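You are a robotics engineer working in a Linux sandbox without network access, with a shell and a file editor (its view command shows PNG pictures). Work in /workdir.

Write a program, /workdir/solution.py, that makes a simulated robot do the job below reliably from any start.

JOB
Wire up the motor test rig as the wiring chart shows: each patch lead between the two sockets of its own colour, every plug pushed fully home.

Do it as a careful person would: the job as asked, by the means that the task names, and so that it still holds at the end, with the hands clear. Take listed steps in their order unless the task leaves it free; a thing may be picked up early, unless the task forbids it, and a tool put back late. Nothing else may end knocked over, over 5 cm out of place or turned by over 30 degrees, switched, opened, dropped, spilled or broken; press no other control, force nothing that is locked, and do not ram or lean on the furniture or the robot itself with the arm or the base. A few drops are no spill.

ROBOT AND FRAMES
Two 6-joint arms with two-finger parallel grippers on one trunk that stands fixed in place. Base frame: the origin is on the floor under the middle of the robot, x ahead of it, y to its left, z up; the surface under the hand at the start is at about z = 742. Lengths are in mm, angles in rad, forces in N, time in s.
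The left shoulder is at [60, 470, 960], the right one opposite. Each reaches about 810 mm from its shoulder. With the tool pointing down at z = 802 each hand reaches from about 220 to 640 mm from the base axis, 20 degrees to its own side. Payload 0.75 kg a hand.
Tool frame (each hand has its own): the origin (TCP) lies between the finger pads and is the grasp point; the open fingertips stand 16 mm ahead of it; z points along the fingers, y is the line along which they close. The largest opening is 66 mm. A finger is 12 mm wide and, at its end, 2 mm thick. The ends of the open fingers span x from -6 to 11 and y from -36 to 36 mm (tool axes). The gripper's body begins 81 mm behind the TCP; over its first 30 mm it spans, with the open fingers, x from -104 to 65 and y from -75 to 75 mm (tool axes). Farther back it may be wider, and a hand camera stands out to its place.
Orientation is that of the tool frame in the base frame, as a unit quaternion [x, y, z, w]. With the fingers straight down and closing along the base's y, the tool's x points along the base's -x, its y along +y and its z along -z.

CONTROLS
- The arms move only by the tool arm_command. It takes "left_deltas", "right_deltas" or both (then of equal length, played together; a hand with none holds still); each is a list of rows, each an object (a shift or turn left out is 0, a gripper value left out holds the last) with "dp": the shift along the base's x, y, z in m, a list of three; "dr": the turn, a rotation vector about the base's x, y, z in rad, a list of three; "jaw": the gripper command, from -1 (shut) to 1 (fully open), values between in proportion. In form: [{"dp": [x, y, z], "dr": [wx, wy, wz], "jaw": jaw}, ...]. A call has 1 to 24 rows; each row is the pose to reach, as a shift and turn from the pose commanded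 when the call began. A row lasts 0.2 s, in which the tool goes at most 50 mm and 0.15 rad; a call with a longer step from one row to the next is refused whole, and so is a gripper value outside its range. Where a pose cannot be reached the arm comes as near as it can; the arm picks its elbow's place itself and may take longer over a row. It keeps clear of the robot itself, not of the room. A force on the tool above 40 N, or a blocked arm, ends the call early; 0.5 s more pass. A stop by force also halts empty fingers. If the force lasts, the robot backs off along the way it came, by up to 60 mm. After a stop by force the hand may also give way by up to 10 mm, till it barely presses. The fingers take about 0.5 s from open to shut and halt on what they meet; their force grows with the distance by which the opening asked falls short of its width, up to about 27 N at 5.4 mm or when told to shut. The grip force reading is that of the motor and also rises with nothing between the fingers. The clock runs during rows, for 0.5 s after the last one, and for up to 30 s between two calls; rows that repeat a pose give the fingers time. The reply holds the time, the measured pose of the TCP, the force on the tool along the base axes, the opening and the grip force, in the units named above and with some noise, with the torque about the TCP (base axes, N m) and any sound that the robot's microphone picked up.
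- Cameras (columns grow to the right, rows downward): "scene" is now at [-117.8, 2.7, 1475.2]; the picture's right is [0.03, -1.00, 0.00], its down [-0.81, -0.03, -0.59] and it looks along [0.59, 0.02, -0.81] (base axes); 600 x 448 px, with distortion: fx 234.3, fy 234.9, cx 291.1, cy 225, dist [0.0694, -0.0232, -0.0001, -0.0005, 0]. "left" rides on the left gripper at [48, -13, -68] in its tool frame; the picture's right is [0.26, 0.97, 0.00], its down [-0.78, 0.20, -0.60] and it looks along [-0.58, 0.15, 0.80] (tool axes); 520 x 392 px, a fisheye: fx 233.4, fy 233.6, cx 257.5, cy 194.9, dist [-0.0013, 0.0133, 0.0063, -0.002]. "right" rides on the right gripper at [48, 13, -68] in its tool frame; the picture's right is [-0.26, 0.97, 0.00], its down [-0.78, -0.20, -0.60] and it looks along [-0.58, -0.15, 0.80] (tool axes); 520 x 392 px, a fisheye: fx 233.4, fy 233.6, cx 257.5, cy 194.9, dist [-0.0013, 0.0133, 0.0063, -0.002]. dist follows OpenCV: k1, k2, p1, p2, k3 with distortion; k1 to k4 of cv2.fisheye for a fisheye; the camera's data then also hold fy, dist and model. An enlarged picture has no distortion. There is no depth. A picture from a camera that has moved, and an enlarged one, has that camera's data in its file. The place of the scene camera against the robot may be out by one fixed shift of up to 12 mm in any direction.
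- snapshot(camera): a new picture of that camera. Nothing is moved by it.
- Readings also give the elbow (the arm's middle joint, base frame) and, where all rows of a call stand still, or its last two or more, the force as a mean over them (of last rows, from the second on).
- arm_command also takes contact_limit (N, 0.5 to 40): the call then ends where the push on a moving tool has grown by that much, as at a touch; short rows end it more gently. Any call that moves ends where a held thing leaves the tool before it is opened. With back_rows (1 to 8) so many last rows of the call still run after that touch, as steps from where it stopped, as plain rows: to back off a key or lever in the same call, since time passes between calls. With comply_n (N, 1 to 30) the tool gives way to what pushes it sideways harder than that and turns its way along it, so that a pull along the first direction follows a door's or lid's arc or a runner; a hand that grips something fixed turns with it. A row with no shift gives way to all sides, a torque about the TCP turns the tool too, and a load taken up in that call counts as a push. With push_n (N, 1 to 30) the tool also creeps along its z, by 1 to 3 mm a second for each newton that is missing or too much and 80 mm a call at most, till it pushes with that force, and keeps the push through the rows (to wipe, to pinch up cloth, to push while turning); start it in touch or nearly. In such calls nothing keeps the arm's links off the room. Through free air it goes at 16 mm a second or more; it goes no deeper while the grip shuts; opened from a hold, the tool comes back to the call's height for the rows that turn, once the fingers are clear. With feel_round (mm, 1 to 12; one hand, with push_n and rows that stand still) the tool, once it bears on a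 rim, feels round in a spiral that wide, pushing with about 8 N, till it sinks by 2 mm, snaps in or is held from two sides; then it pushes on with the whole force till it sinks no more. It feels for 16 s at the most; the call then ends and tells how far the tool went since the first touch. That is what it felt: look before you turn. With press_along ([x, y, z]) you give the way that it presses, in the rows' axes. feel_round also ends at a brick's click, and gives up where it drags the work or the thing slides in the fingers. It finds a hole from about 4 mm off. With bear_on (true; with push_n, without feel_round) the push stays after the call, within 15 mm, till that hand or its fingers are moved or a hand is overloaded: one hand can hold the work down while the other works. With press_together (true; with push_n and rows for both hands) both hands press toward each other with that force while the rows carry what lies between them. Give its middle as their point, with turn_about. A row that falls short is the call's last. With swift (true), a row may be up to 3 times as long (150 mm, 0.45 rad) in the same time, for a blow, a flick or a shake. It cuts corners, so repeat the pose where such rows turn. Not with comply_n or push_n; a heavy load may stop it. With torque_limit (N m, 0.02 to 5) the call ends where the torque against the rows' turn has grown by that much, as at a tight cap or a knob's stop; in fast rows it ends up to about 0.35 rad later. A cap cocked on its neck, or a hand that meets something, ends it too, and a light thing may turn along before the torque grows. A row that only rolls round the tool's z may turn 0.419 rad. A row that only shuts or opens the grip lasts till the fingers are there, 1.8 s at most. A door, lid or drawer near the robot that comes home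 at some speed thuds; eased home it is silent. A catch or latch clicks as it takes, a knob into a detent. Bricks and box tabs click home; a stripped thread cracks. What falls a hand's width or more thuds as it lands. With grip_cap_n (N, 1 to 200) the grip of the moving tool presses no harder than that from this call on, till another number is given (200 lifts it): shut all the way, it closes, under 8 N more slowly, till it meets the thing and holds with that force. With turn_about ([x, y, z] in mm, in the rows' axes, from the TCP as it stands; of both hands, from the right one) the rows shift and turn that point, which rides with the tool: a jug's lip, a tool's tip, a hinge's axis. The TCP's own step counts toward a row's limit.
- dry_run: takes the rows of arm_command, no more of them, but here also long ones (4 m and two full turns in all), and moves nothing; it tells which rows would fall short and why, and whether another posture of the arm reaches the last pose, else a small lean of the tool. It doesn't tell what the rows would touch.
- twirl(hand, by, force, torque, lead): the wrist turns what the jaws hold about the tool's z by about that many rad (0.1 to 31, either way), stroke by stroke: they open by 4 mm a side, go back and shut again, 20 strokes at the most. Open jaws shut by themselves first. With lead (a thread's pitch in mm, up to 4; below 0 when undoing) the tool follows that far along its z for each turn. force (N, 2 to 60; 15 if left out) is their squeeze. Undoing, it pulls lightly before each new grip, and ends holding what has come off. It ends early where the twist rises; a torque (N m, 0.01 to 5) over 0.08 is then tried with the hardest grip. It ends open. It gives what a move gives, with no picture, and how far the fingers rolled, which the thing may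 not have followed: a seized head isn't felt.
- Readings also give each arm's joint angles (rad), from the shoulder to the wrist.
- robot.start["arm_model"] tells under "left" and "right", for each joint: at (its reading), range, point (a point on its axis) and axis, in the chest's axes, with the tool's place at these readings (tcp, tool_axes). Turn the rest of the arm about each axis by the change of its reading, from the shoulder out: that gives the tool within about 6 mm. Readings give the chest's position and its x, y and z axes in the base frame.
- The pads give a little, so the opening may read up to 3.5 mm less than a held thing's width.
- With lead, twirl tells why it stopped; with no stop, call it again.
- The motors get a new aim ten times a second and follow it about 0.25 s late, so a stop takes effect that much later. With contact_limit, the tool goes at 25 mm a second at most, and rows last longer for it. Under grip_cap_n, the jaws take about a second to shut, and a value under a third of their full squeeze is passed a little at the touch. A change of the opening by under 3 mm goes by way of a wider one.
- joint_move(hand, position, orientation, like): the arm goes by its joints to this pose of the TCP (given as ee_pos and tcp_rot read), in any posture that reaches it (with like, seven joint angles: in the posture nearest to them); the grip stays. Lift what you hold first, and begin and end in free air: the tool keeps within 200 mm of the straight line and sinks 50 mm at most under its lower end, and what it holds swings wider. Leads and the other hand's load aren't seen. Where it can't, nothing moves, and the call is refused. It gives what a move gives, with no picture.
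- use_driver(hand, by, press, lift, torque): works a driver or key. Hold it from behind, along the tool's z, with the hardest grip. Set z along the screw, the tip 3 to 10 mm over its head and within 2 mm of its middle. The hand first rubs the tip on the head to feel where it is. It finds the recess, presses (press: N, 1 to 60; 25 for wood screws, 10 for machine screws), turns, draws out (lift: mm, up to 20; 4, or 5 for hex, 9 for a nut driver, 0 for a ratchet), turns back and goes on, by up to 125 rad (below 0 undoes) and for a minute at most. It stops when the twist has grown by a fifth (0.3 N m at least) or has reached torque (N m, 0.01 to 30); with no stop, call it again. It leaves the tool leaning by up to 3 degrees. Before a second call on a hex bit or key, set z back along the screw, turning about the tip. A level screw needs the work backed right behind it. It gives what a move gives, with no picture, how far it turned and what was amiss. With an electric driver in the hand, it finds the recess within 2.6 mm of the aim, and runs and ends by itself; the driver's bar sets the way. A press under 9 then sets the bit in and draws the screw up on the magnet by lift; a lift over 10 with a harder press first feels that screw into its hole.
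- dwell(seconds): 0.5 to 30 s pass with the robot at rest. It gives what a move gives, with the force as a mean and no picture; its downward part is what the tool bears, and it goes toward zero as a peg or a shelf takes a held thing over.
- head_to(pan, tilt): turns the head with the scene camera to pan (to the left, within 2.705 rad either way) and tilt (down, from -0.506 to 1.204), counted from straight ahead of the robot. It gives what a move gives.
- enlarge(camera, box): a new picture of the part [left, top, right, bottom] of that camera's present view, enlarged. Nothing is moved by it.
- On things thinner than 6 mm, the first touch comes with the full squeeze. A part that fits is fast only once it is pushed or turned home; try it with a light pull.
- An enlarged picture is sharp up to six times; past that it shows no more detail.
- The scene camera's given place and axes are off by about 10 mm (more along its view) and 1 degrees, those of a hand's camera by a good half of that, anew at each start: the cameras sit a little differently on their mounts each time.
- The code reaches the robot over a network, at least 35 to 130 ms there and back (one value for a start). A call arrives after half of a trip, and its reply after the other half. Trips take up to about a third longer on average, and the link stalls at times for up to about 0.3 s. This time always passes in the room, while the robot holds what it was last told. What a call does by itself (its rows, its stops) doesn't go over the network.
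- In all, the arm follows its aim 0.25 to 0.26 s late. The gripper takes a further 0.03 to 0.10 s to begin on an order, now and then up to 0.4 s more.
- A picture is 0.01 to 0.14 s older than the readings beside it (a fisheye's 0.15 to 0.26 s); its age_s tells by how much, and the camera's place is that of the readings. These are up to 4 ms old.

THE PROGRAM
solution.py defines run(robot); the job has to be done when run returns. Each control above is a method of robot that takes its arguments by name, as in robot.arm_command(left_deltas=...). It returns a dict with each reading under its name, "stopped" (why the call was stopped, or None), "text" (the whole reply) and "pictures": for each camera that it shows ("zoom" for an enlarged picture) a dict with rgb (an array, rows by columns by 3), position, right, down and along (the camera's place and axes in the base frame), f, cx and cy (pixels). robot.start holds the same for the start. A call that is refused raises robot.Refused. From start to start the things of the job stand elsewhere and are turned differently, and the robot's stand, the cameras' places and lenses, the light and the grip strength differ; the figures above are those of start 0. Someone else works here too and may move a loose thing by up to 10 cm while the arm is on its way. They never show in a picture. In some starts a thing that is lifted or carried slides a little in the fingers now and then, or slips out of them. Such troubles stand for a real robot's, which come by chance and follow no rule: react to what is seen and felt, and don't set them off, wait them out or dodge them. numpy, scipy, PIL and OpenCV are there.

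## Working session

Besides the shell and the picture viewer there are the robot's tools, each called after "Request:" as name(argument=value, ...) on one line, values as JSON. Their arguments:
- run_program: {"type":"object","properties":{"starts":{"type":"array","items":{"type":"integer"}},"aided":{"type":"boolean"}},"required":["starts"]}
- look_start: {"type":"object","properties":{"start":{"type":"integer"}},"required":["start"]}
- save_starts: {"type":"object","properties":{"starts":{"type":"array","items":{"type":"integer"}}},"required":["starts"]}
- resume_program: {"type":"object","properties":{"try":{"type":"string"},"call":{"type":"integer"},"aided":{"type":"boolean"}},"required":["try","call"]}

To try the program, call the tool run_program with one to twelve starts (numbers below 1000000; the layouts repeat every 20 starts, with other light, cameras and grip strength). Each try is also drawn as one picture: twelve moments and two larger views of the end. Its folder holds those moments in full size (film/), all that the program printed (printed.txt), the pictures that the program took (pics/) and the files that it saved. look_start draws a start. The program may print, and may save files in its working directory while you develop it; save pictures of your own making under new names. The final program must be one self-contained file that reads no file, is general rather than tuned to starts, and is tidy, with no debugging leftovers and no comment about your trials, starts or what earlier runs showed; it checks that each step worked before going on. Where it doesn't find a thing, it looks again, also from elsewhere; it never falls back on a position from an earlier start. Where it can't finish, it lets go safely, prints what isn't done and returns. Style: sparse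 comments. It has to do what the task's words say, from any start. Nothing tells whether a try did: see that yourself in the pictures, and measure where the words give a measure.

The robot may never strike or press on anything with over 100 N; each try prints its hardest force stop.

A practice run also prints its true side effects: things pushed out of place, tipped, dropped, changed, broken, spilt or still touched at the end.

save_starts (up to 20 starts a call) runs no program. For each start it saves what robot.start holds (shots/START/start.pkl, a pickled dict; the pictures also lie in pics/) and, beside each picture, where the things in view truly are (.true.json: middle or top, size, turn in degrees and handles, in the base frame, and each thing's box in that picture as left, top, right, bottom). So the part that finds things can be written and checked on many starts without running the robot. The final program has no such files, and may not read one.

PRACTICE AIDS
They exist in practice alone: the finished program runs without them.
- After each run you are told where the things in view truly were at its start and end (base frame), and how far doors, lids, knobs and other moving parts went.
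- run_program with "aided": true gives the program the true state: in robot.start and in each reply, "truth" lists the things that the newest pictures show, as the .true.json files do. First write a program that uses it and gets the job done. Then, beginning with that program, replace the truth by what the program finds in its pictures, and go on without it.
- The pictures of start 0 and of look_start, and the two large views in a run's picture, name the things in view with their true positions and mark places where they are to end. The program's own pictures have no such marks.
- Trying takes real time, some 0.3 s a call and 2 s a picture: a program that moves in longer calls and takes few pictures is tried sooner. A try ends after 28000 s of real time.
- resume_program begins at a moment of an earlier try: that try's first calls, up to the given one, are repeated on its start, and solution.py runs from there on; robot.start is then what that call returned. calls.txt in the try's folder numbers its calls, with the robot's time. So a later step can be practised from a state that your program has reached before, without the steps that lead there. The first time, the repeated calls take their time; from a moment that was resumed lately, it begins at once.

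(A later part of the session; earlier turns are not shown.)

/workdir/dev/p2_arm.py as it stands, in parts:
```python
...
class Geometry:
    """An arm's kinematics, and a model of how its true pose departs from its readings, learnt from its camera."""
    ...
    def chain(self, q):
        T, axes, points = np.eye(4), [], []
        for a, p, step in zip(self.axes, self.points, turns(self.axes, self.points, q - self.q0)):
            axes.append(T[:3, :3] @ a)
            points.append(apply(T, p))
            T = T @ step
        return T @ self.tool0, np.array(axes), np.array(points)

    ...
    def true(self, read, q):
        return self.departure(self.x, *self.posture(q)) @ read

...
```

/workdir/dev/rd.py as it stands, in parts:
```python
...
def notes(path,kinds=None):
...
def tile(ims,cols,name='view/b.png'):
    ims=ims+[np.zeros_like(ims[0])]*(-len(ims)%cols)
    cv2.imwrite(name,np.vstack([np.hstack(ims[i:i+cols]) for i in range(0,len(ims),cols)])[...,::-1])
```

```bash
cd /workdir && cat dev/p5_job.py
```

```text
from p4_hand import *
#--

OPEN = 21.0
REACH = 588.0
BOX_TOP = TABLE + 70.0
TIP = PIN_END * X


def shifted(T, d):
    return frame(p=d) @ T


def box_round(pose, low, high):
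    return apply(pose, [[x, y, z] for x in (low[0], high[0]) for y in (low[1], high[1]) for z in (low[2], high[2])])


def grasp_pose(plug, tilt, reverse=False):
    """The tool's pose with the fingertips on the table on both sides of a lying plug's barrel."""
    yaw = heading(plug) + np.pi * reverse
    R = attitude(yaw, tilt)
    corner = plug[:3, 3] - 2.7 * rot(Z * yaw)[:, 0] - BARREL_R * Z
    return frame(R, corner - R @ [6, 0, 16])


def hand_points(gap):
    """Points on the outside of the fingers and the gripper's body, in the tool frame."""
    P = [[x * (6 + (16 - z) * 0.2), side * (gap / 2 + 1 + (16 - z) * 0.6), z]
         for z in np.arange(16, -81, -8) for x in (-1, 0, 1) for side in (-1, 1)]
    return np.array(P + [[x, y, z] for x in np.linspace(-104, 65, 7) for y in np.linspace(-75, 75, 5) for z in (-81, -111)])


class Job:
    def __init__(self, robot):
        self.robot = robot
        self.arms = [Arm(robot, 'left'), Arm(robot, 'right')]
        self.lens = View(robot.start['pictures']['scene'])
        self.home = set()
        self.fails = {c: 0 for c in COLOURS}

    def park(self, arm):
        rest = frame(attitude(), (330, 480 * arm.side, 950))
        here = arm.pose
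        if np.linalg.norm(here[:3, 3] - rest[:3, 3]) > 40:
            arm.move(*[shifted(here, (860 - here[2, 3]) * Z)] * int(here[2, 3] < 850), rest, gap=OPEN, rest=0)

    def scene_views(self):
        views = [enlarge(self.robot, 'scene', self.lens, self.eye, [[x, y + d, z] for x, z in ((230, TABLE), (580, 820)) for d in (-200, 200)])
                 for y in self.middle + np.array([330, 0, -330])]
        for v in views:
            v.T = self.eye
        return views

    def survey(self):
        for arm in self.arms:
            self.park(arm)
        self.robot.head_to(pan=0, tilt=0.92)
        self.eye, self.middle = View(self.robot.snapshot(camera='scene')['pictures']['scene']).told, 0
        self.S, self.eye = find_rig(self.scene_views())
        self.face, self.middle = self.S[0, 0], self.S[:, 1].mean()
        log('rig', self.S[0])  #dbg

    def see_sockets(self, arm, view, reach):
        near = [k for k, s in enumerate(self.S) if unit(s - view.T[:3, 3])[0] > 0.55]
        found = {k: find_socket(view, self.S[k], reach) for k in near}
        found = {k: p for k, p in found.items() if p is not None}
        if found:
            arm.saw(view, found.values(), self.S[list(found)])
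        return found

    def calibrate(self, arm):
        side, face = arm.side, self.face
        end = self.S[0 if side > 0 else -1, 1]
        tips = np.r_[finger(OPEN, 1)[:1], finger(OPEN, -1)[:1]]
        for y in (260, 200, 140):
            arm.move(frame(attitude(0, 0.1), (340, y * side, 880)), gap=OPEN)
            view = arm.zoom(apply(arm.pose, tips), 55)
            note('tips', view=view, hand=arm.hand, gap=arm.gap)  #dbg
            if arm.see_tips(view, 14):
                arm.learn()
                arm.tips = []
                if arm.see_tips(arm.place(view, arm.q), 2):
                    arm.learn()
                    break
        log(arm.hand, 'mount', arm.x[21:24], y)  #dbg
        stations = [(-100, end - 50 * side, 870, -0.2, 45), (-130, 50 * side, 860, 0.3, 45), (-70, 20 * side, 840, -0.3, 38),
                    (-60, end / 2, 840, -0.35, 35), (-55, end - 30 * side, 840, 0.3, 30)]
        views = []
        for n, (x, y, z, yaw, tilt) in enumerate(stations):
            arm.move(frame(attitude(yaw * side, np.radians(tilt)), (face + x, y, z)), gap=66, rest=3)
            view = arm.snapshot()
            views.append(view)
            if n < 2:
                found = match_row([view], face, view.T[1, 3], 260, 4, 4)
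                if found:
                    arm.saw(view, found.values(), self.S[list(found)])
            else:
                found = self.see_sockets(arm, view, 8)
            log(arm.hand, 'station', n, len(found), np.mean([found[k] - self.S[k] for k in found], 0) if found else '')  #dbg
            note('station', view=view, hand=arm.hand)  #dbg
            arm.learn()
        arm.postures, arm.sights = [], []
        for view in views:
            self.see_sockets(arm, arm.place(view, view.q), 3)
        arm.learn()
        e = np.linalg.norm(arm.fit.fun[:-27].reshape(-1, 3), axis=1); x = arm.x  #dbg
        log(arm.hand, len(e), 'res %.1f %.1f' % (np.median(e), e.max()), 'b', x[:3], 'dq', np.degrees(x[3:9]), 'fl', np.degrees(x[10:14]), 'm', x[21:24], np.degrees(x[24:]))  #dbg
        self.park(arm)

    def best_view(self, point):
        return min(self.views, key=lambda v: np.abs(v.project(point) / v.rgb.shape[1::-1] - 0.5).max())

    def look(self):
        """Finds the loose plugs with both hands out of the way."""
        for arm in self.arms:
            self.park(arm)
        self.views = self.scene_views()
        self.top = top = TopView(self.views, (200, self.middle - 540), (640, self.middle + 540))
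        before = (top.P[..., 0] < self.face - 4) | (np.abs(top.P[..., 1] - self.middle) > 335)
        self.loose = {}
        for colour in COLOURS:
            wanted = sum(c == colour and k not in self.home for k, (c, _) in enumerate(SOCKETS))
            found = []
            for score, pose in top.plugs(colour, before) if wanted else []:
                pose, share = fit_plug(self.best_view(pose[:3, 3]), colour, pose, np.array([3, 2, 0.3, 0.02, 0.15]), top.mat)
                if score + share > 1.35:
                    found.append((score + share, pose))
            found.sort(key=lambda f: -f[0])
            self.loose[colour] = [pose for _, pose in found[:wanted]]
            if len(found) < wanted or wanted and found[wanted - 1][0] < 1.7: log('look', colour, wanted, np.array([f[0] for f in found]))  #dbg
        note('look', views=self.views, loose=self.loose, S=self.S, home=set(self.home))  #dbg

    def clear_of_rig(self, tool, gap=OPEN):
        P = apply(tool, hand_points(gap))
        beside = np.abs(P[:, 1] - self.middle) < 330
        hit = beside & (P[:, 0] > self.face - 5) & (P[:, 2] < BOX_TOP + np.where(P[:, 0] > self.face + 25, 45, 6))
        for k in self.home:
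            d = P - self.S[k]
            hit |= (d[:, 0] > -43) & (np.hypot(d[:, 1], np.maximum(d[:, 2], 0)) < 8) & (d[:, 2] > -12)
        return not hit.any()

    def seat_pose(self, arm, k, held):
        """The cheapest turn of a held plug about its pin that lets the arm seat it, as (cost, plug pose)."""
        options = []
        for roll in (0, 8, 16, 24):
            plug = frame(rot(-X * np.radians(roll) * arm.side), self.S[k] - BARREL_END * X)
            stretch = arm.stretch(plug @ inverse(held))
            if stretch < REACH:
                options.append((roll / 16 + max(stretch - 540, 0) / 30, roll, plug))
        return min(options, key=lambda o: o[:2])[::2] if options else (np.inf, None)

    def clutter(self, colour, plug):
        """How much of each other colour lies where the fingers would close."""
        xy = apply(plug, grid(np.zeros(3), X, np.arange(-8, 11, 2), Y, np.arange(-11, 12)))[..., :2]
        return {c: self.top.read(m, xy).mean() * 8 for c, m in self.top.member.items() if c != colour}

    def ways(self, colour):
        """Ways to take a loose plug of this colour to a socket, the cheapest first."""
        empty = [k for k, (c, _) in enumerate(SOCKETS) if c == colour and k not in self.home]
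        ways = []
        for plug in self.loose[colour]:
            crowd = sum(self.clutter(colour, plug).values())
            others = [p for p in self.loose[colour] if p is not plug]
            for k in empty:
                cost = 2 * crowd + np.linalg.norm(self.S[k] - plug[:3, 3]) / 200
                if others and len(empty) == 2 and (k == empty[0]) != (plug[1, 3] > others[0][1, 3]):
                    cost += 2
                for arm in self.arms:
                    for tilt, dear in ((30, 0), (38, 0.5), (45, 1), (20, 1)):
                        tool = grasp_pose(plug, np.radians(tilt))
                        seat = self.seat_pose(arm, k, inverse(tool) @ plug)[0]
                        if seat < np.inf and self.can_take(arm, tool):
                            ways.append((cost + dear + seat + max(arm.stretch(tool) - 550, 0) / 30, plug, k, arm, np.radians(tilt)))
        return sorted(ways, key=lambda w: w[0])

    def can_take(self, arm, tool):
        yaw = np.arctan2(-tool[0, 1], tool[1, 1])
        return 170 < arm.stretch(tool) < REACH and abs(yaw + 0.3 * arm.side) < 2.0 and self.clear_of_rig(tool)

    def order(self):
        """The leads still to do, in the order in which they get least in each other's way."""
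        todo = [c for c in COLOURS if any(s[0] == c and k not in self.home for k, s in enumerate(SOCKETS))]
        before = np.zeros((len(todo), len(todo)))
        for i, a in enumerate(todo):
            legs = [self.S[k, 1] for k, (c, _) in enumerate(SOCKETS) if c == a and k not in self.home]
            crowds = [self.clutter(a, plug) for plug in self.loose[a]]
            for j, b in enumerate(todo):
                if a != b:
                    before[i, j] = sum(2 * crowd[b] for crowd in crowds) + 0.01 * (j < i)
                    before[i, j] += sum(np.exp(-((p[1, 3] - y) / 22) ** 2) for p in self.loose[b] for y in legs)
                    before[i, j] += 3 * self.fails[a] + 2 * (len(legs) == 2 and any(SOCKETS[k][0] == b for k in self.home))
        best = {(): (0, [])}
        for size in range(1, len(todo) + 1):
            for group in combinations(range(len(todo)), size):
                rests = [(i, tuple(j for j in group if j != i)) for i in group]
                best[group] = min((before[i, list(rest)].sum() + best[rest][0], [i] + best[rest][1]) for i, rest in rests)
        return [todo[i] for i in best[tuple(range(len(todo)))][1]]

    def aim_fingers(self, view, colour, plug, mat):
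        """Where along a plug, and how wide on either side of it, the fingers have the most room."""
        along, across = np.arange(-16, 19), np.arange(-15, 15.1, 0.5)
        P = apply(plug, grid(-3 * Z, X, along, Y, across))
        uv = view.project(P)
        member = memberships(view.at(uv)[0], mat)
        ring = np.array([[s, BARREL_R * np.cos(a), BARREL_R * np.sin(a)] for s in (TAIL_END, PIN_END) for a in np.arange(0, 6.3, 0.4)])
        own = depth_in(uv, view.project(apply(plug, ring))) > -0.008 * view.f[0]
        things = sum(m * ~own if c == colour else m for c, m in member.items())
        options = []
        for shift in (0, -3, 3, -6, 6):
            rows = (along >= shift - 8) & (along <= shift + 9)
            for left in (5, 3, 1.5):
                for right in (5, 3, 1.5):
                    columns = (across < BARREL_R + left + 2) & (across > -BARREL_R - right - 2)
                    area = things[rows][:, columns].sum() * 0.5
                    options.append((area + abs(shift) + 6 / left + 6 / right, area, shift, left, right))
        return min(options)[1:]

    def pick(self, arm, colour, plug, tilt, reverse=False):
        """Takes up a lying plug. Returns its pose in the tool frame, or None."""
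        hover = shifted(grasp_pose(plug, tilt, reverse), 40 * Z)
        arm.move(shifted(hover, 55 * Z), hover, gap=OPEN, rest=2)
        tips = apply(arm.pose, np.r_[finger(OPEN, 1)[:1], finger(OPEN, -1)[:1]])
        view = arm.zoom(np.r_[box_round(plug, (-40, -25, 0), (35, 25, 0)), tips], 20)
        self.mat = mat = mat_colour(view.rgb)
        seen, share = fit_plug(view, colour, plug, np.array([4, 4, 0.4, 0.03, 0.08]), mat, arm.fingers(view), (5, 3, 1.5, 0.8))
        note('hover', view=view, hand=arm.hand, colour=colour, plug=plug, seen=seen, gap=arm.gap)  #dbg
        log('hover', colour, 'share %.2f' % share, 'shift', seen[:3, 3] - plug[:3, 3], np.degrees(rotvec(seen[:3, :3] @ plug[:3, :3].T)), 'q', arm.q)  #dbg
        if share < 0.5:
            return None
        area, shift, left, right = self.aim_fingers(view, colour, seen, mat)
        gap = 2 * BARREL_R + left + right
        grasp = grasp_pose(seen @ frame(p=(shift, (left - right) / 2, 0)), tilt, reverse)
        arm.move(shifted(grasp, 14 * Z), gap=gap)
        arm.settle(shifted(grasp, 14 * Z), 14 * Z, np.array([1, 1, 2]) * (0.7 + 0.3 * min(left, right)))
        arm.move(shifted(grasp, -2.5 * Z), speed=0.3, touch=True)
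        log('down area %.0f' % area, shift, left, right, 'miss', arm.pose[:3, 3] - grasp[:3, 3], 'tip z %.1f' % (apply(arm.pose, [6, 0, 16])[2] - TABLE), arm.force)  #dbg
        held = inverse(shifted(grasp, max(arm.pose[2, 3] - grasp[2, 3], 0) * Z)) @ frame(rot(Z * heading(seen)), seen[:3, 3])
        held[1, 3] = 0
        arm.grip(0)
        log('shut', arm.gap, arm.pose[:3, 3] - grasp[:3, 3], arm.force)  #dbg
        if not 8.5 < arm.gap < 11.5:
            arm.grip(gap)
            return None
        return held

    def in_hand(self, arm, view, colour, held):
        """Measures how the plug lies in the fingers."""
        spread, fits = np.array([2.5, 0.5, 1.5, 0.08, 0.012]), []
        for x, z, pitch in ((0, 0, 0), (5, 0, 0), (-5, 0, 0), (0, 0, 0.2), (0, 0, -0.2), (0, -4, 0), (0, 4, 0)):
            guess = view.tool @ held @ frame(rot(Y * pitch), (x, 0, z))
            fits.append(fit_plug(view, colour, guess, spread, self.mat, arm.fingers(view)))
            if fits[-1][1] > 0.85:
                break
        seen, share = max(fits, key=lambda f: f[1])
        return inverse(view.tool) @ seen, share

    def plug_in(self, arm, k, held):
        """Carries the held plug to its socket and pushes it home."""
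        colour = SOCKETS[k][0]
        seat = self.seat_pose(arm, k, held)[1]
        for attempt in range(4):
            look = shifted(seat, -48 * X) @ inverse(held) @ frame(p=0.75 * (arm.mount[1, 3] + arm.x[22]) * Y)
            way = [] if attempt else [shifted(arm.pose, (825 - arm.pose[2, 3]) * Z), shifted(look, 35 * Z)]
            if arm.move(*way, look, rest=2) or arm.gap < 8.5:
                log('lost', arm.gap, arm.reply['stopped'])  #dbg
                return False
            view = arm.zoom(np.r_[box_round(arm.pose @ held, (-34, -7, -7), (30, 7, 7)), box_round(frame(p=self.S[k]), (0, -14, -14), (0, 14, 14))], 8)
            seen, share = self.in_hand(arm, view, colour, held)
            found = find_socket(view, self.S[k], 6, 0.4)
            note('held', view=view, hand=arm.hand, colour=colour, held=held, seen=view.tool @ seen, gap=arm.gap, socket=self.S[k], found=found, mat=self.mat)  #dbg
            log('held share %.2f' % share, (inverse(held) @ seen)[:3, 3], np.degrees(rotvec((inverse(held) @ seen)[:3, :3])), 'socket', None if found is None else found - self.S[k], 'q', arm.q)  #dbg
            if share > 0.5:
                held = seen
            socket = self.S[k] if found is None else found
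            home, tip = shifted(seat, socket - self.S[k]) @ inverse(held), apply(held, TIP)

            def at(depth):
                return shifted(home, (depth - 16) * X)

            def where():
                return apply(arm.pose, tip) - socket
            arm.move(at(-22), at(-12))
            trace = [where()]  #dbg
            arm.move(at(-4.5))
            trace.append(where())  #dbg
            note('pre', view=arm.zoom(np.r_[box_round(arm.pose @ held, (-34, -7, -7), (30, 7, 7)), box_round(frame(p=self.S[k]), (0, -14, -14), (0, 14, 14))], 8), seen=arm.pose @ held, socket=socket, colour=colour, gap=arm.gap, mat=self.mat)  #dbg
            arm.move(at(-1.5), at(8), speed=0.3, touch=True)
            trace.append(where())  #dbg
            log('entry', *trace, arm.force)  #dbg
            note('entry', trace=trace, tool=arm.pose, held=held, socket=socket, q=arm.q, k=k, force=arm.force)  #dbg
            if found is not None:
                arm.saw(view, [found], [self.S[k]])
            snapped = False
            if where()[0] > 4:
                for force in (8, 12, 16, 20, 24, 28):
                    load = force * np.r_[X, np.cross(home[:3, :3] @ tip, X)]
                    stopped = arm.move(at(min(where()[0] + 3, 16)), load=load, touch=True, rest=3)
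                    snapped = 'snap' in arm.reply['text']
                    log('  push', force, where(), np.degrees(difference(arm.pose, home)[3:]), arm.force, snapped)  #dbg
                    if snapped or stopped:
                        break
                arm.move(at(min(where()[0], 16)), touch=True, speed=1.5)
                log('  relax', where(), arm.force, 'snap' in arm.reply['text'])  #dbg
            if snapped:
                arm.grip(OPEN)
                arm.move(shifted(arm.pose, -35 * arm.pose[:3, 2] + 10 * Z + 8 * X), rest=0)
                arm.learn()
                return True
            if where()[0] > 4:
                arm.move(at(-3), load=-12 * np.r_[X, np.cross(home[:3, :3] @ tip, X)], touch=True)
            arm.move(at(-38), speed=0.5)
        return False

    def step(self):
        self.look()
        order = self.order()
        log('order', order)  #dbg
        for colour in order:
            ways = self.ways(colour)
            if ways:
                cost, plug, k, arm, tilt = ways[0]
                log('== way', colour, 'cost %.1f' % cost, plug[:2, 3], '%.0f' % np.degrees(heading(plug)), 'to', k, self.S[k, 1].round(), arm.hand, np.degrees(tilt))  #dbg
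                held = self.pick(arm, colour, plug, tilt)
                if held is not None and self.plug_in(arm, k, held):
                    self.home.add(k)
                    self.fails[colour] = 0
                else:
                    self.fails[colour] += 1
                    if held is not None:
                        arm.move(shifted(arm.pose, -60 * X), shifted(arm.pose, -60 * X - (arm.pose[2, 3] - 763) * Z))
                        arm.grip(OPEN)
                return True
            log('no way', colour, [(p[:2, 3], np.degrees(heading(p)).round()) for p in self.loose[colour]])  #dbg
        return False


def run(robot):
    DBG['file'], DBG['log'] = open('notes.pkl', 'wb'), open('log.txt', 'w')  #dbg
    job = Job(robot)
    job.survey()
    for arm in job.arms:
        job.calibrate(arm)
    for _ in range(8):
        if len(job.home) == 18 or not job.step():
            break
    job.look()
    print('home', len(job.home))  #dbg
```

```bash
cd /workdir; cat dev/rd.py dev/f2.py dev/v2.py dev/v1.py dev/s3.py; ls runs runs/012* | head -80
```

```text
import pickle,glob,sys
from p5_job import *
def V(d):
    v=View.__new__(View); v.__dict__.update(d); return v
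def notes(path,kinds=None):
    f=open(path+'/notes.pkl','rb')
    while True:
        try: k,t,d=pickle.load(f)
        except Exception: return
        if kinds and k not in kinds: continue
        for a in d:
            if isinstance(d[a],dict) and d[a].get('isview'): d[a]=V(d[a])
            if a=='views': d[a]=[V(w) for w in d[a]]
        yield k,t,d
def draw(view,poses,size=330,text='',flip=True,extra=()):
    im=np.clip(255*(view.rgb/255.)**0.8,0,255).astype(np.uint8).copy()
    for pose,col in poses:
        if pose is None: continue
        P,n,_=outline(view,pose)
        for p in view.project(apply(pose,np.r_[P,[[PIN_END,0,0]]])): cv2.circle(im,tuple(map(int,np.round(p))),2,col,-1)
    for P in extra:
        if P is not None: cv2.drawMarker(im,tuple(map(int,np.round(view.project(P)))),(0,255,255),0,14,1)
    if flip: im=im[::-1,::-1]
    k=size/max(im.shape[:2]); im=cv2.resize(im,None,fx=k,fy=k,interpolation=cv2.INTER_AREA)
    out=np.zeros((size,size,3),np.uint8); out[:im.shape[0],:im.shape[1]]=im[:size,:size]
    cv2.putText(out,text,(3,size-6),0,0.45,(255,0,255),1,cv2.LINE_AA); return out
def tile(ims,cols,name='view/b.png'):
    ims=ims+[np.zeros_like(ims[0])]*(-len(ims)%cols)
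    cv2.imwrite(name,np.vstack([np.hstack(ims[i:i+cols]) for i in range(0,len(ims),cols)])[...,::-1])
import sys,re
def nums(s): return [float(x) for x in re.findall(r'-?\d+\.?\d*',s)]
for p in sys.argv[1:]:
    print(p); out=''
    for l in open(p+'/log.txt'):
        if '== way' in l:
            if out: print(out)
            w=l.split(); out=w[0]+' '+w[3]+' '+('L' if 'left' in l else 'R')+re.search(r'to (\d+)',l).group(1)
        elif ' hover ' in l: out+=' hv%.2f'%nums(l.split('share')[1])[0]
        elif ' down ' in l: out+=' tz%.1f'%nums(l.split('tip z')[1])[0]
        elif ' shut ' in l: out+=' g%.1f'%nums(l.split('shut')[1])[0]
        elif ' held ' in l:
            n=nums(l.split('share')[1].split('socket')[0]); out+='\n     held %.2f x%+.1f z%+.1f p%+.1f %s'%(n[0],n[1],n[3],n[5],'NOSOCK' if 'None' in l else '')
        elif ' entry ' in l:
            n=nums(l.split('entry')[1]); out+=' pre(%.1f %.1f) in(%.1f %.1f %.1f)'%(n[4],n[5],n[6],n[7],n[8])
        elif ' push ' in l and 'True' in l:
            n=nums(l.split('push')[1]); out+=' SNAP@%d d=%.1f'%(n[0],n[1])
        elif 'STOP' in l or 'lost' in l: out+=' '+l[7:40].strip()
    print(out)
import sys; sys.path.insert(0,'dev')
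from rd import *
# top views of looks: v2.py run idx...
L=list(notes(sys.argv[1],('look',)))
ims=[]
for i in map(int,sys.argv[2:]):
    k,t,d=L[i]
    mid=d['S'][:,1].mean()
    P=grid(np.array([560,mid+450,LYING_Z+10]),-X,np.arange(0,330,0.75),-Y,np.arange(0,900,0.75))
    im,_=mosaic(d['views'],P)
    im=np.clip(255*(im/255)**0.8,0,255).astype(np.uint8).copy()
    cv2.putText(im,'%d t=%.0f home %d'%(i,t,len(d['home'])),(5,430),0,0.6,(255,0,255),1,cv2.LINE_AA)
    ims.append(im)
print(len(L))
tile(ims,1)
import sys; sys.path.insert(0,'dev')
from rd import *
ims=[]
for k,t,d in notes(sys.argv[1],('hover','held','after')):
    ims.append(draw(d['view'],[(d['seen'],(255,255,0))],380,'%s %.0f'%(k,t),extra=[d.get('found'),d.get('socket')]))
tile(ims,4)
import sys,time; sys.path.insert(0,'dev')
from rd import *
def proud(views,S,k,mat):
    v=min(views, key=lambda v: np.abs(v.project(S[k]) / v.rgb.shape[1::-1] - 0.5).max())
    disc=S[k]+[[0,10*np.cos(a),10*np.sin(a)] for a in np.arange(0,6.3,.4)]
    fits=[]
    for p in (0,4,8):
        pose,share=fit_plug(v,SOCKETS[k][0],frame(p=S[k]-(BARREL_END+p)*X),np.array([3,.5,.05,.002,.02]),mat,[(disc,False)],(2,1.2,0.8))
        fits.append((DBG['miss'] if share else 9,share,S[k,0]-BARREL_END-pose[0,3]))
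    return min(fits), find_socket(v,S[k],2) is not None
for run in sys.argv[1:]:
    L=list(notes(run,('look',)))
    for k,t,d in (L[len(L)//2],L[-1]):
        mat=mat_colour(d['views'][1].rgb)
        R=[proud(d['views'],d['S'],k,mat) for k in range(18)]
        print(run[-10:],'%.0f'%t,'IN ',' '.join('%s%d:%.1f(%.0f)%s'%(SOCKETS[k][0][:3],k,r[0][2],r[0][1]*100,'H'*r[1]) for k,r in enumerate(R) if k in d['home']))
        print('     OUT',' '.join('%s%d:%.0f%s'%(SOCKETS[k][0][:3],k,r[0][1]*100,'' if r[1] else 'NOHOLE') for k,r in enumerate(R) if k not in d['home']))
runs:
002_start0
003_start0
004_start0
005_start0
005_start1
005_start2
005_start3
006_start10
006_start12
006_start15
006_start16
006_start17
006_start18
006_start4
006_start5
006_start6
006_start7
006_start8
006_start9
007_start0
008_start0
009_start0
009_start1
009_start2
009_start3
010_start0
010_start3
011_start1
011_start2
012_start0
012_start1
012_start3
012_start4

runs/012_start0:
calls.txt
film
film.png
log.txt
notes.pkl
pics
printed.txt
solution.py

runs/012_start1:
calls.txt
film
film.png
log.txt
notes.pkl
pics
printed.txt
solution.py

runs/012_start3:
calls.txt
film
film.png
log.txt
notes.pkl
pics
printed.txt
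solution.py

runs/012_start4:
calls.txt
film
film.png
log.txt
notes.pkl
pics
printed.txt
solution.py
```

View /workdir/start0/pics/000_scene.png

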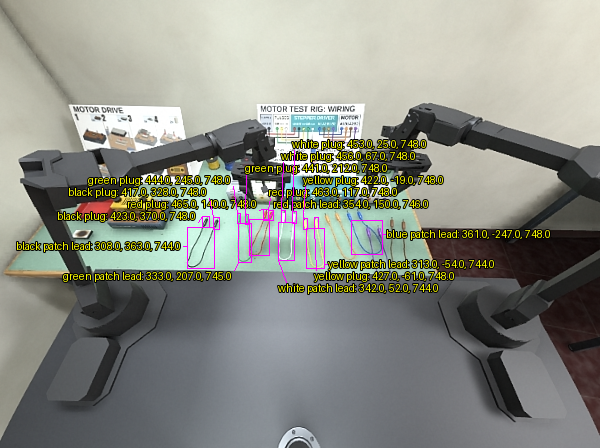

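```bash
cd /workdir && python3 dev/v2.py runs/009_start1 0 8 -1 && sed -i "s/elif ' held ' in l:/elif ' held share' in l:/" dev/f2.py && python3 dev/f2.py runs/012_start0 runs/012_start1 runs/012_start3 runs/012_start4
```

```text
23
runs/012_start0
53.0 white L4 hv0.60 tz0.7 g10.1
     held 0.86 x-3.5 z+2.5 p+0.7  pre(-2.6 1.3) in(0.8 -1.0 -2.0)
     held 0.81 x-1.4 z+0.8 p-1.5 NOSOCK pre(1.3 -0.3) in(-1.2 -1.3 -3.5)
     held 0.77 x-0.0 z-0.0 p-4.7  pre(0.8 -0.8) in(4.1 0.1 -0.7) SNAP@20 d=13.4
101.5 white L9 hv0.65 tz-0.3 g9.9
     held 0.58 x-1.0 z+1.7 p+0.6  pre(0.7 0.0) in(6.6 -0.5 -0.2) SNAP@12 d=15.0
135.6 green L2 hv0.87 tz-0.1 g9.9
     held 0.93 x-1.6 z+1.0 p+0.9  pre(0.9 0.3) in(7.7 -0.1 0.0) SNAP@12 d=15.8
163.9 green L8 hv0.69 tz0.6 g9.9
     held 0.88 x-0.2 z+1.9 p-1.9 NOSOCK pre(0.2 1.6) in(7.1 0.9 0.3) SNAP@12 d=14.6
197.9 black L1 hv0.73 tz-0.4 g10.1
     held 0.85 x+1.3 z+0.1 p-3.2  pre(1.1 0.3) in(7.8 -0.1 -0.3) SNAP@12 d=18.2
225.8 black L6 hv0.78 tz-0.3 g9.9
     held 0.85 x+2.2 z-0.6 p-1.1  pre(1.3 0.0) in(4.0 -1.9 -1.1)
     held 0.89 x+0.5 z-0.5 p-0.3  pre(0.2 -0.2) in(5.0 -0.9 -1.6) SNAP@12 d=19.0
266.0 purple R17 hv0.75 tz1.1 g15.7
279.4 brown R16 hv0.93 tz1.8 g10.1
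     held 0.89 x-1.3 z+1.7 p-2.7  pre(-2.3 -0.9) in(6.3 -0.1 -1.4) SNAP@20 d=17.6
runs/012_start1
54.0 green L2 hv0.83 tz0.0 g9.8
     held 0.95 x-0.7 z+0.5 p-0.7  pre(2.1 -0.8) in(1.5 -1.8 -0.6)
     held 1.00 x-0.0 z-0.0 p+0.1  pre(0.5 -1.1) in(2.4 -0.5 -1.3)
     held 0.98 x-0.1 z+0.1 p-0.0  pre(-0.5 0.5) in(2.0 -1.3 -0.6)
     held 1.00 x+0.0 z-0.0 p-0.0  pre(-1.9 0.9) in(2.0 -1.2 -1.9)
103.9 white R9 hv0.67 tz-0.2 g10.1
     held 0.60 x+0.0 z+0.6 p-1.9  pre(-0.6 -1.3) in(6.3 0.2 0.1) SNAP@12 d=15.4
133.0 white R4 hv0.72 tz-0.5 g9.8
     held 0.32 x-1.0 z+0.1 p-5.5  pre(0.6 -0.7) in(7.7 0.6 -0.3) SNAP@12 d=16.4
164.2 black L1 hv0.87 tz0.5 g10.1
     held 0.62 x-1.0 z+1.9 p+0.2  pre(1.7 -0.5) in(5.9 0.0 -1.1) SNAP@12 d=16.0
192.7 black L6 hv0.78 tz-0.6 g9.8
     held 0.91 x+2.1 z+0.1 p-1.5  pre(0.4 -1.2) in(6.0 -1.1 -0.4) SNAP@16 d=17.4
225.3 purple R13 hv0.85 tz-0.5 g9.8
     held 0.95 x+1.2 z+1.2 p-2.1  pre(-0.8 -0.4) in(7.1 0.0 -0.2) SNAP@12 d=15.8
252.1 purple R17 hv0.85 tz-0.9 g9.8
     held 0.95 x+1.8 z+0.9 p+0.4  pre(3.5 -4.3) in(0.3 4.4 -5.6)
     held 1.00 x-0.0 z-0.1 p+0.1  pre(5.4 -5.0) in(0.8 5.9 -6.1)
     held 1.00 x-0.1 z-0.1 p+0.1  pre(0.5 -2.2) in(0.5 6.8 -6.9)
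     held 0.97 x-0.1 z-0.0 p+0.1  pre(4.1 -4.3) in(0.8 6.4 -6.1)
304.9 brown R16 hv0.90 tz0.9 g10.1
     held 0.93 x-0.1 z+1.2 p-1.7  pre(-1.7 1.2) in(8.4 -1.2 -0.8) SNAP@12 d=17.6
runs/012_start3
57.2 green L2 hv0.78 tz1.5 g10.0
     held 0.95 x-3.1 z+1.3 p+1.7  pre(1.0 0.6) in(1.8 -1.3 -2.0)
     held 0.93 x-0.1 z+0.1 p-2.0  pre(0.1 -0.5) in(0.6 -3.4 -3.9)
     held 0.98 x-0.1 z+0.0 p+0.2  pre(0.2 -0.1) in(5.5 0.3 -0.5) SNAP@12 d=15.5
101.9 black L1 hv0.78 tz0.3 g10.0
     held 0.80 x+1.3 z-1.4 p-1.7  pre(0.6 -0.5) in(7.2 0.2 -0.9) SNAP@12 d=18.0
130.7 black L6 hv0.83 tz0.1 g10.0
     held 0.90 x+0.5 z+0.3 p-0.3  pre(0.2 -0.2) in(4.0 -1.6 -0.8) SNAP@16 d=18.4
163.9 blue R14 hv0.68 tz3.5 g10.0
     held 0.98 x-3.1 z+2.5 p+1.3  pre(0.8 -0.7) in(7.2 -0.3 -0.4) SNAP@12 d=15.8
191.6 blue R10 hv0.72 tz26.3 g0.0
203.9 brown R16 hv0.87 tz1.3 g10.0
     held 0.89 x+1.2 z+1.6 p-1.3 NOSOCK pre(1.4 0.9) in(1.9 -0.8 -3.9)
     held 0.91 x-0.4 z+0.5 p-2.3  pre(-1.6 0.0) in(7.5 -1.0 -0.5) SNAP@12 d=16.9
238.2 brown R11 hv0.87 tz0.7 g10.0
     held 0.95 x-2.8 z+0.9 p+1.5  pre(-0.6 -0.3) in(7.7 -0.1 0.3) SNAP@12 d=15.6
266.6 orange R12 hv0.80 tz1.4 g10.0 STOP stopped in row 8 (right hand lost 0.0 stopped in row 8 (right
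runs/012_start4
53.5 black L1 hv0.78 tz2.9 g10.1
     held 0.70 x-5.3 z+4.6 p-1.5 NOSOCK pre(1.5 -0.9) in(2.4 -1.1 -2.7)
     held 0.76 x-0.7 z-1.6 p+0.8 NOSOCK pre(0.5 0.5) in(8.3 0.2 1.5) SNAP@12 d=17.5
92.9 brown R16 hv0.92 tz0.6 g10.1
     held 0.91 x+0.2 z+0.6 p+0.2  pre(-1.3 0.0) in(6.0 -0.5 -1.6) SNAP@16 d=17.3
121.7 red L5 hv0.73 tz2.1 g10.1
     held 0.95 x-2.1 z+2.2 p-0.3  pre(0.1 -0.1) in(2.1 -1.0 -1.4)
     held 0.95 x-0.6 z+0.3 p+0.8  pre(-2.2 -0.9) in(0.1 -5.6 -3.8)
     held 0.95 x-0.3 z+0.2 p+0.3  pre(-1.6 -0.5) in(0.9 -2.5 -3.0)
     held 0.96 x-0.2 z-0.1 p-3.9  pre(1.1 -0.4) in(1.2 -1.5 -0.9)
173.1 blue R14 hv0.72 tz-0.2 g10.1
     held 0.93 x-1.0 z+0.2 p+0.5  pre(0.7 -0.2) in(5.8 0.1 -1.2) SNAP@12 d=15.4
201.1 black L6 hv0.87 tz2.8 g10.1
     held 0.82 x+0.0 z+0.2 p-2.0 NOSOCK pre(-0.9 0.8) in(3.6 -4.0 -0.4)
     held 0.89 x-0.1 z+0.0 p-0.0 NOSOCK pre(-0.1 0.5) in(4.4 -1.5 -0.8) SNAP@16 d=19.3
241.7 blue R10 hv0.83 tz-0.4 g10.1
     held 0.93 x-0.8 z+0.5 p+0.2  pre(-1.6 -0.9) in(6.3 -0.4 -0.9) SNAP@12 d=16.9
271.4 purple R17 hv0.78 tz1.3 g10.1
     held 0.82 x-3.3 z+2.2 p-1.6  pre(0.1 -2.1) in(0.1 1.8 -8.2)
     held 0.89 x-1.4 z-0.9 p+4.5 NOSOCK pre(0.1 -1.4) in(8.0 0.7 -0.8) SNAP@12 d=13.6
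306.8 purple R13 hv0.72 tz-0.5 g10.1
     held 0.72 x+2.4 z-1.9 p+4.7  pre(0.2 -0.4) in(7.2 -0.2 -1.5) SNAP@16 d=17.8
```

View /workdir/view/b.png

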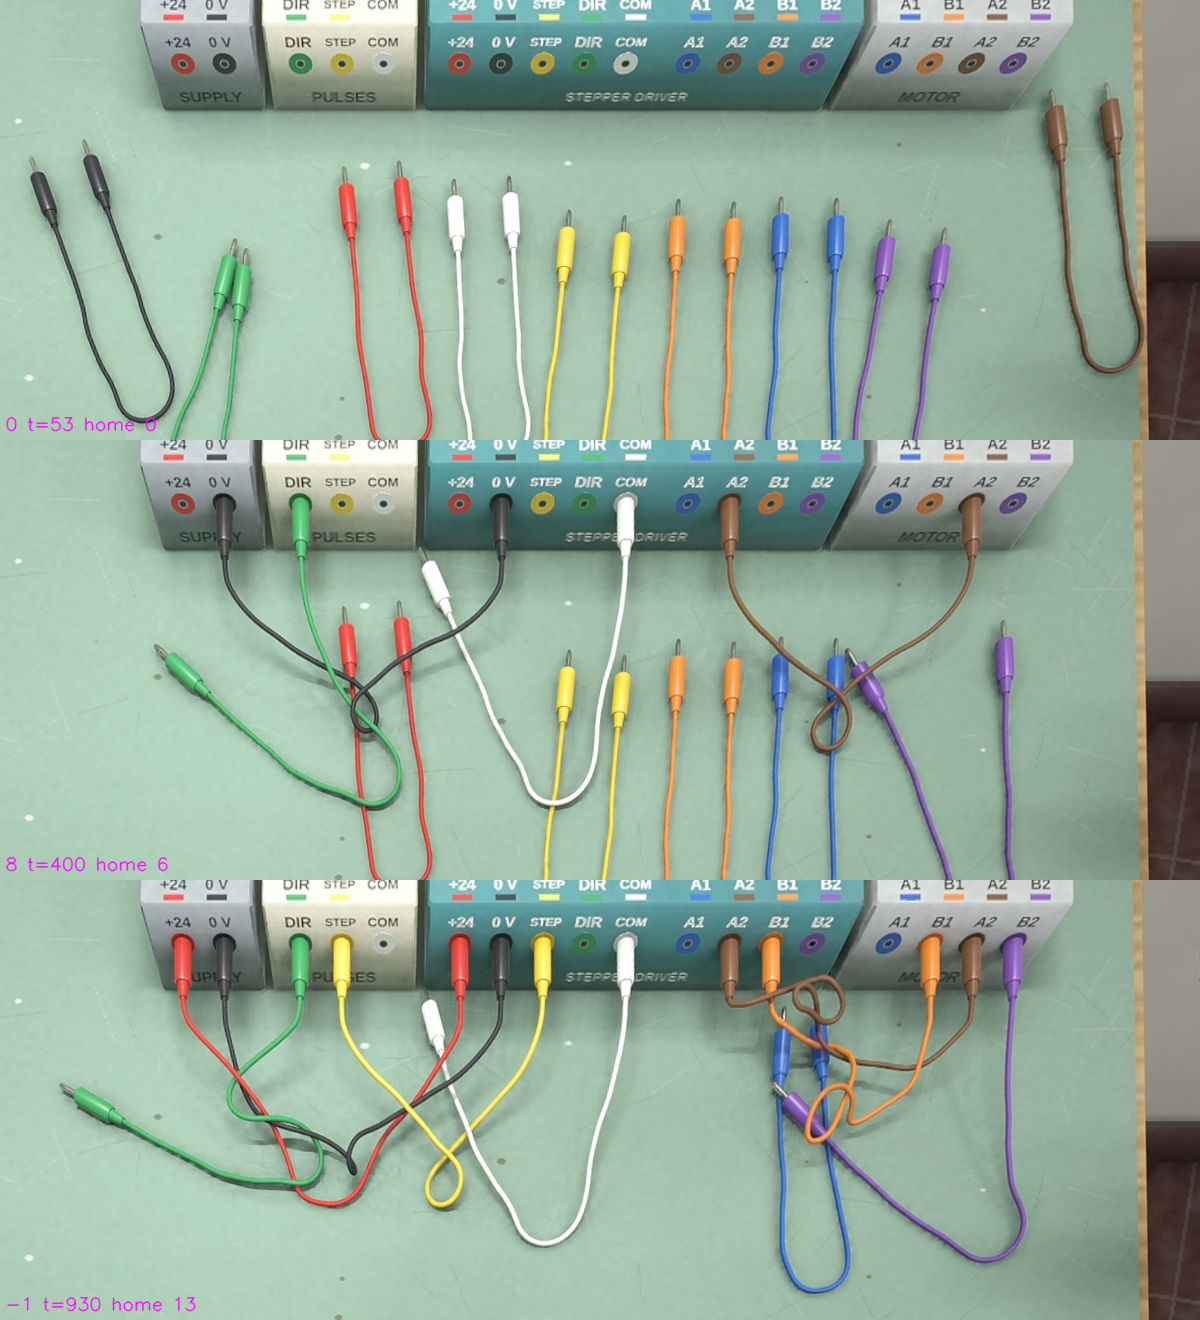

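```bash
cd /workdir && cat > dev/t1.py <<'E'
import sys; sys.path.insert(0,'dev')
from rd import *
s=pickle.load(open('shots/0/start.pkl','rb'))
for h in ('left','right'):
    g=Geometry(s,h)
    T,a,p=g.chain(np.zeros(6))
    print(h,g.q0,g.limits.T); print(T); print(a); print(p)
E
python3 dev/t1.py; cat dev/c5.py | head -40; ls shots/0 shots/0/pics
```

```text
left [ 0.92  0.37  1.31 -0.    1.48  0.92] [[-3.05 -1.82  0.03 -3.05 -1.83 -3.05]
 [ 3.05  1.22  3.11  3.05  2.2   3.05]]
[[   1.      0.     -0.    119.63]
 [  -0.      1.     -0.    470.1 ]
 [   0.      0.      1.   1759.63]
 [   0.      0.      0.      1.  ]]
[[ 0.  0. -1.]
 [-0.  1.  0.]
 [-0.  1.  0.]
 [-0.  0. -1.]
 [-0.  1.  0.]
 [ 0.  0. -1.]]
[[  60.    470.1   911.9 ]
 [  60.    470.1   959.9 ]
 [ 119.59  470.09 1259.96]
 [ 119.69  470.08 1459.92]
 [ 119.68  470.08 1559.89]
 [ 119.67  470.13 1664.61]]
right [ 0.7   0.09  1.62 -0.    1.45  0.69] [[-3.05 -1.82  0.03 -3.05 -1.83 -3.05]
 [ 3.05  1.22  3.11  3.05  2.2   3.05]]
[[   1.     -0.     -0.    119.59]
 [   0.      1.     -0.   -469.92]
 [   0.      0.      1.   1759.65]
 [   0.      0.      0.      1.  ]]
[[ 0.  0.  1.]
 [-0.  1.  0.]
 [-0.  1. -0.]
 [ 0. -0.  1.]
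 [-0.  1.  0.]
 [ 0. -0.  1.]]
[[  60.   -469.9   911.8 ]
 [  60.   -469.9   959.9 ]
 [ 119.6  -469.91 1259.89]
 [ 119.6  -469.93 1459.83]
 [ 119.59 -469.9  1559.9 ]
 [ 119.61 -469.88 1664.63]]
import sys,pickle,glob,time; sys.path.insert(0,'dev')
from p3_plug import *
np.set_printoptions(precision=1, suppress=True, linewidth=220)
D=pickle.load(open('dev/scenes.pkl','rb'))
for s,(S,T,pics,truth) in sorted(D.items()):
    V=[View(p) for p in pics]
    for v in V: v.T=T
    t0=time.time(); top=TopView(V,(230,-560),(620,540)); o=[]; found={}
    ok=~((top.P[...,0]>S[0,0]-8)&(top.P[...,1]<S[0,1]+35)&(top.P[...,1]>S[-1,1]-35))
    t1=time.time()
    for c in COLOURS:
        f=top.plugs(c,ok,0.4); found[c]=[]
        txt=[]
        for sc,pose in f:
            v=min(V,key=lambda v:np.abs(v.project(pose[:3,3])-np.array(v.rgb.shape[1::-1])/2).max())
            p2,sh=fit_plug(v,c,pose,np.array([3,2,0.3,0.02,0.15]),top.mat); found[c]+=[p2] if sh>0.62 else []
            txt+=['%d/%d'%(sc*100,sh*100)] if (sh>0.5)!=(len(txt)<2) or 0.5<sh<0.85 else ['']
        o.append(c[:3]+':'+' '.join(txt))
    A=[];B=[];dy=[]
    for th in (truth['things'] if isinstance(truth,dict) else truth):
        if th['name'].endswith('plug'):
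            c=th['name'].split()[0]; 
            if not found[c]: continue
            p=min(found[c],key=lambda p:np.linalg.norm(p[:2,3]-th['centre'][:2]+(S[0,:2]*0)))
            A.append([p[:2,3]+p[:2,0]*2 for p in found[c][:2]]); B.append((th['centre'][:2],th['yaw']+90,found[c][:2]))
    off=np.median([np.mean(a,0)-b[0] for a,b in zip(A,B)],0); off=np.mean([np.mean(a,0)-b[0] for a,b in zip(A,B)],0)
    E=[]
    for c,yaw,ps in B:
        p=min(ps,key=lambda p:np.linalg.norm(p[:2,3]-off-c)); E.append(np.r_[p[:2,3]+p[:2,0]*2-off-c,(np.degrees(heading(p))-yaw+180)%360-180])
    print(s,' | '.join(o),'off',off,'maxerr',np.abs(E).max(0),'%.1f %.1f'%(t1-t0,time.time()-t1))
shots/0:
pics
start.pkl

shots/0/pics:
000_left.json
000_left.png
000_left.true.json
000_right.json
000_right.png
000_right.true.json
000_scene.json
000_scene.png
000_scene.true.json
```

```bash
cd /workdir && cat > dev/t2.py <<'E'
import sys,json; sys.path.insert(0,'dev')
from rd import *
D=pickle.load(open('dev/scenes.pkl','rb'))
for s,(S,T,pics,truth) in sorted(D.items()):
    print(s,S[0],S[-1,1])
for s in (0,1,5):
    t=json.load(open(f'shots/{s}/pics/000_scene.true.json'))
    for th in (t['things'] if isinstance(t,dict) else t):
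        if 'plug' not in th['name']: print({k:v for k,v in th.items() if k!='box'})
L=list(notes('runs/012_start0',('station',)))
ims=[cv2.resize(d['view'].rgb[::-1,::-1].copy(),(650,490)) for k,t,d in L[:2]+L[5:7]]
tile(ims,2)
E
python3 dev/t2.py; ls runs/012_start0/film
```

```text
0 [520.4  255.19 782.  ] -344.805453330968
1 [491.1  156.89 782.  ] -443.1084680452467
2 [536.56 365.85 782.  ] -234.1456163731214
3 [527.59 205.76 782.  ] -394.24351950105944
4 [540.64 255.42 782.  ] -344.5818687512003
5 [532.72 373.61 782.  ] -226.38662233211733
6 [493.32 232.31 782.  ] -367.6880144840789
7 [510.32 287.18 782.  ] -312.82410294127374
8 [522.89 178.62 782.  ] -421.3761708293903
9 [512.76 180.2  782.  ] -419.79691220136095
10 [553.64 304.82 782.  ] -295.18328532031114
12 [525.79 340.95 782.  ] -259.045115054812
15 [526.22 199.82 782.  ] -400.1808406771762
16 [531.4  304.23 782.  ] -295.76970871754247
17 [548.44 209.92 782.  ] -390.0848758696843
18 [543.63 242.01 782.  ] -357.98707523907336
{'name': 'red patch lead', 'centre': [354.0, 150.0, 746.0], 'corners': [[280.0, 150.0, 751.0], [436.0, 122.0, 748.0], [438.0, 145.0, 748.0], [289.0, 181.0, 747.0]], 'top_z': 751.0}
{'name': 'black patch lead', 'centre': [308.0, 363.0, 744.0], 'corners': [[238.0, 354.0, 744.0], [391.0, 331.0, 748.0], [396.0, 373.0, 748.0], [239.0, 386.0, 744.0]], 'top_z': 748.0}
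{'name': 'yellow patch lead', 'centre': [313.0, -54.0, 744.0], 'corners': [[242.0, -48.0, 744.0], [246.0, -80.0, 744.0], [401.0, -64.0, 748.0], [396.0, -23.0, 748.0]], 'top_z': 748.0}
{'name': 'green patch lead', 'centre': [333.0, 207.0, 745.0], 'corners': [[259.0, 209.0, 744.0], [268.0, 177.0, 744.0], [415.0, 205.0, 748.0], [417.0, 240.0, 748.0]], 'top_z': 748.0}
{'name': 'white patch lead', 'centre': [342.0, 52.0, 744.0], 'corners': [[273.0, 39.0, 744.0], [426.0, 26.0, 748.0], [429.0, 68.0, 748.0], [271.0, 71.0, 744.0]], 'top_z': 748.0}
{'name': 'blue patch lead', 'centre': [361.0, -247.0, 748.0], 'corners': [[299.0, -242.0, 747.0], [311.0, -289.0, 748.0], [444.0, -241.0, 748.0], [435.0, -200.0, 748.0]], 'top_z': 754.0}
{'name': 'red patch lead', 'centre': [336.0, 20.0, 744.0], 'corners': [[266.0, 30.0, 744.0], [268.0, -6.0, 744.0], [423.0, 8.0, 748.0], [418.0, 50.0, 748.0]], 'top_z': 748.0}
{'name': 'black patch lead', 'centre': [355.0, 227.0, 744.0], 'corners': [[282.0, 217.0, 744.0], [295.0, 188.0, 744.0], [442.0, 236.0, 748.0], [429.0, 275.0, 748.0]], 'top_z': 748.0}
{'name': 'yellow patch lead', 'centre': [298.0, -123.0, 744.0], 'corners': [[226.0, -135.0, 744.0], [381.0, -152.0, 748.0], [385.0, -110.0, 748.0], [229.0, -103.0, 744.0]], 'top_z': 748.0}
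{'name': 'green patch lead', 'centre': [277.0, 162.0, 744.0], 'corners': [[205.0, 164.0, 744.0], [355.0, 136.0, 748.0], [364.0, 151.0, 748.0], [213.0, 195.0, 744.0]], 'top_z': 748.0}
{'name': 'white patch lead', 'centre': [324.0, -57.0, 744.0], 'corners': [[252.0, -47.0, 744.0], [253.0, -76.0, 744.0], [411.0, -73.0, 748.0], [408.0, -31.0, 748.0]], 'top_z': 748.0}
{'name': 'blue patch lead', 'centre': [309.0, -293.0, 744.0], 'corners': [[241.0, -307.0, 744.0], [394.0, -316.0, 748.0], [395.0, -274.0, 748.0], [242.0, -274.0, 744.0]], 'top_z': 748.0}
{'name': 'red patch lead', 'centre': [342.0, 259.0, 744.0], 'corners': [[270.0, 250.0, 744.0], [424.0, 227.0, 748.0], [430.0, 268.0, 748.0], [273.0, 283.0, 744.0]], 'top_z': 748.0}
{'name': 'black patch lead', 'centre': [331.0, 488.0, 744.0], 'corners': [[263.0, 511.0, 744.0], [390.0, 423.0, 748.0], [414.0, 458.0, 748.0], [278.0, 539.0, 744.0]], 'top_z': 748.0}
{'name': 'yellow patch lead', 'centre': [361.0, 78.0, 744.0], 'corners': [[289.0, 89.0, 744.0], [292.0, 56.0, 744.0], [447.0, 62.0, 748.0], [445.0, 104.0, 748.0]], 'top_z': 748.0}
{'name': 'green patch lead', 'centre': [275.0, 344.0, 744.0], 'corners': [[205.0, 336.0, 744.0], [357.0, 312.0, 748.0], [363.0, 354.0, 748.0], [206.0, 368.0, 744.0]], 'top_z': 748.0}
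{'name': 'white patch lead', 'centre': [283.0, 143.0, 744.0], 'corners': [[210.0, 147.0, 744.0], [217.0, 116.0, 744.0], [370.0, 134.0, 748.0], [365.0, 175.0, 748.0]], 'top_z': 748.0}
{'name': 'blue patch lead', 'centre': [283.0, -135.0, 744.0], 'corners': [[213.0, -139.0, 744.0], [223.0, -171.0, 744.0], [370.0, -129.0, 748.0], [358.0, -89.0, 748.0]], 'top_z': 748.0}
00_0s.png
01_14s.png
02_40s.png
03_59s.png
04_79s.png
05_102s.png
06_121s.png
07_151s.png
08_181s.png
09_213s.png
10_270s.png
11_310s.png
```

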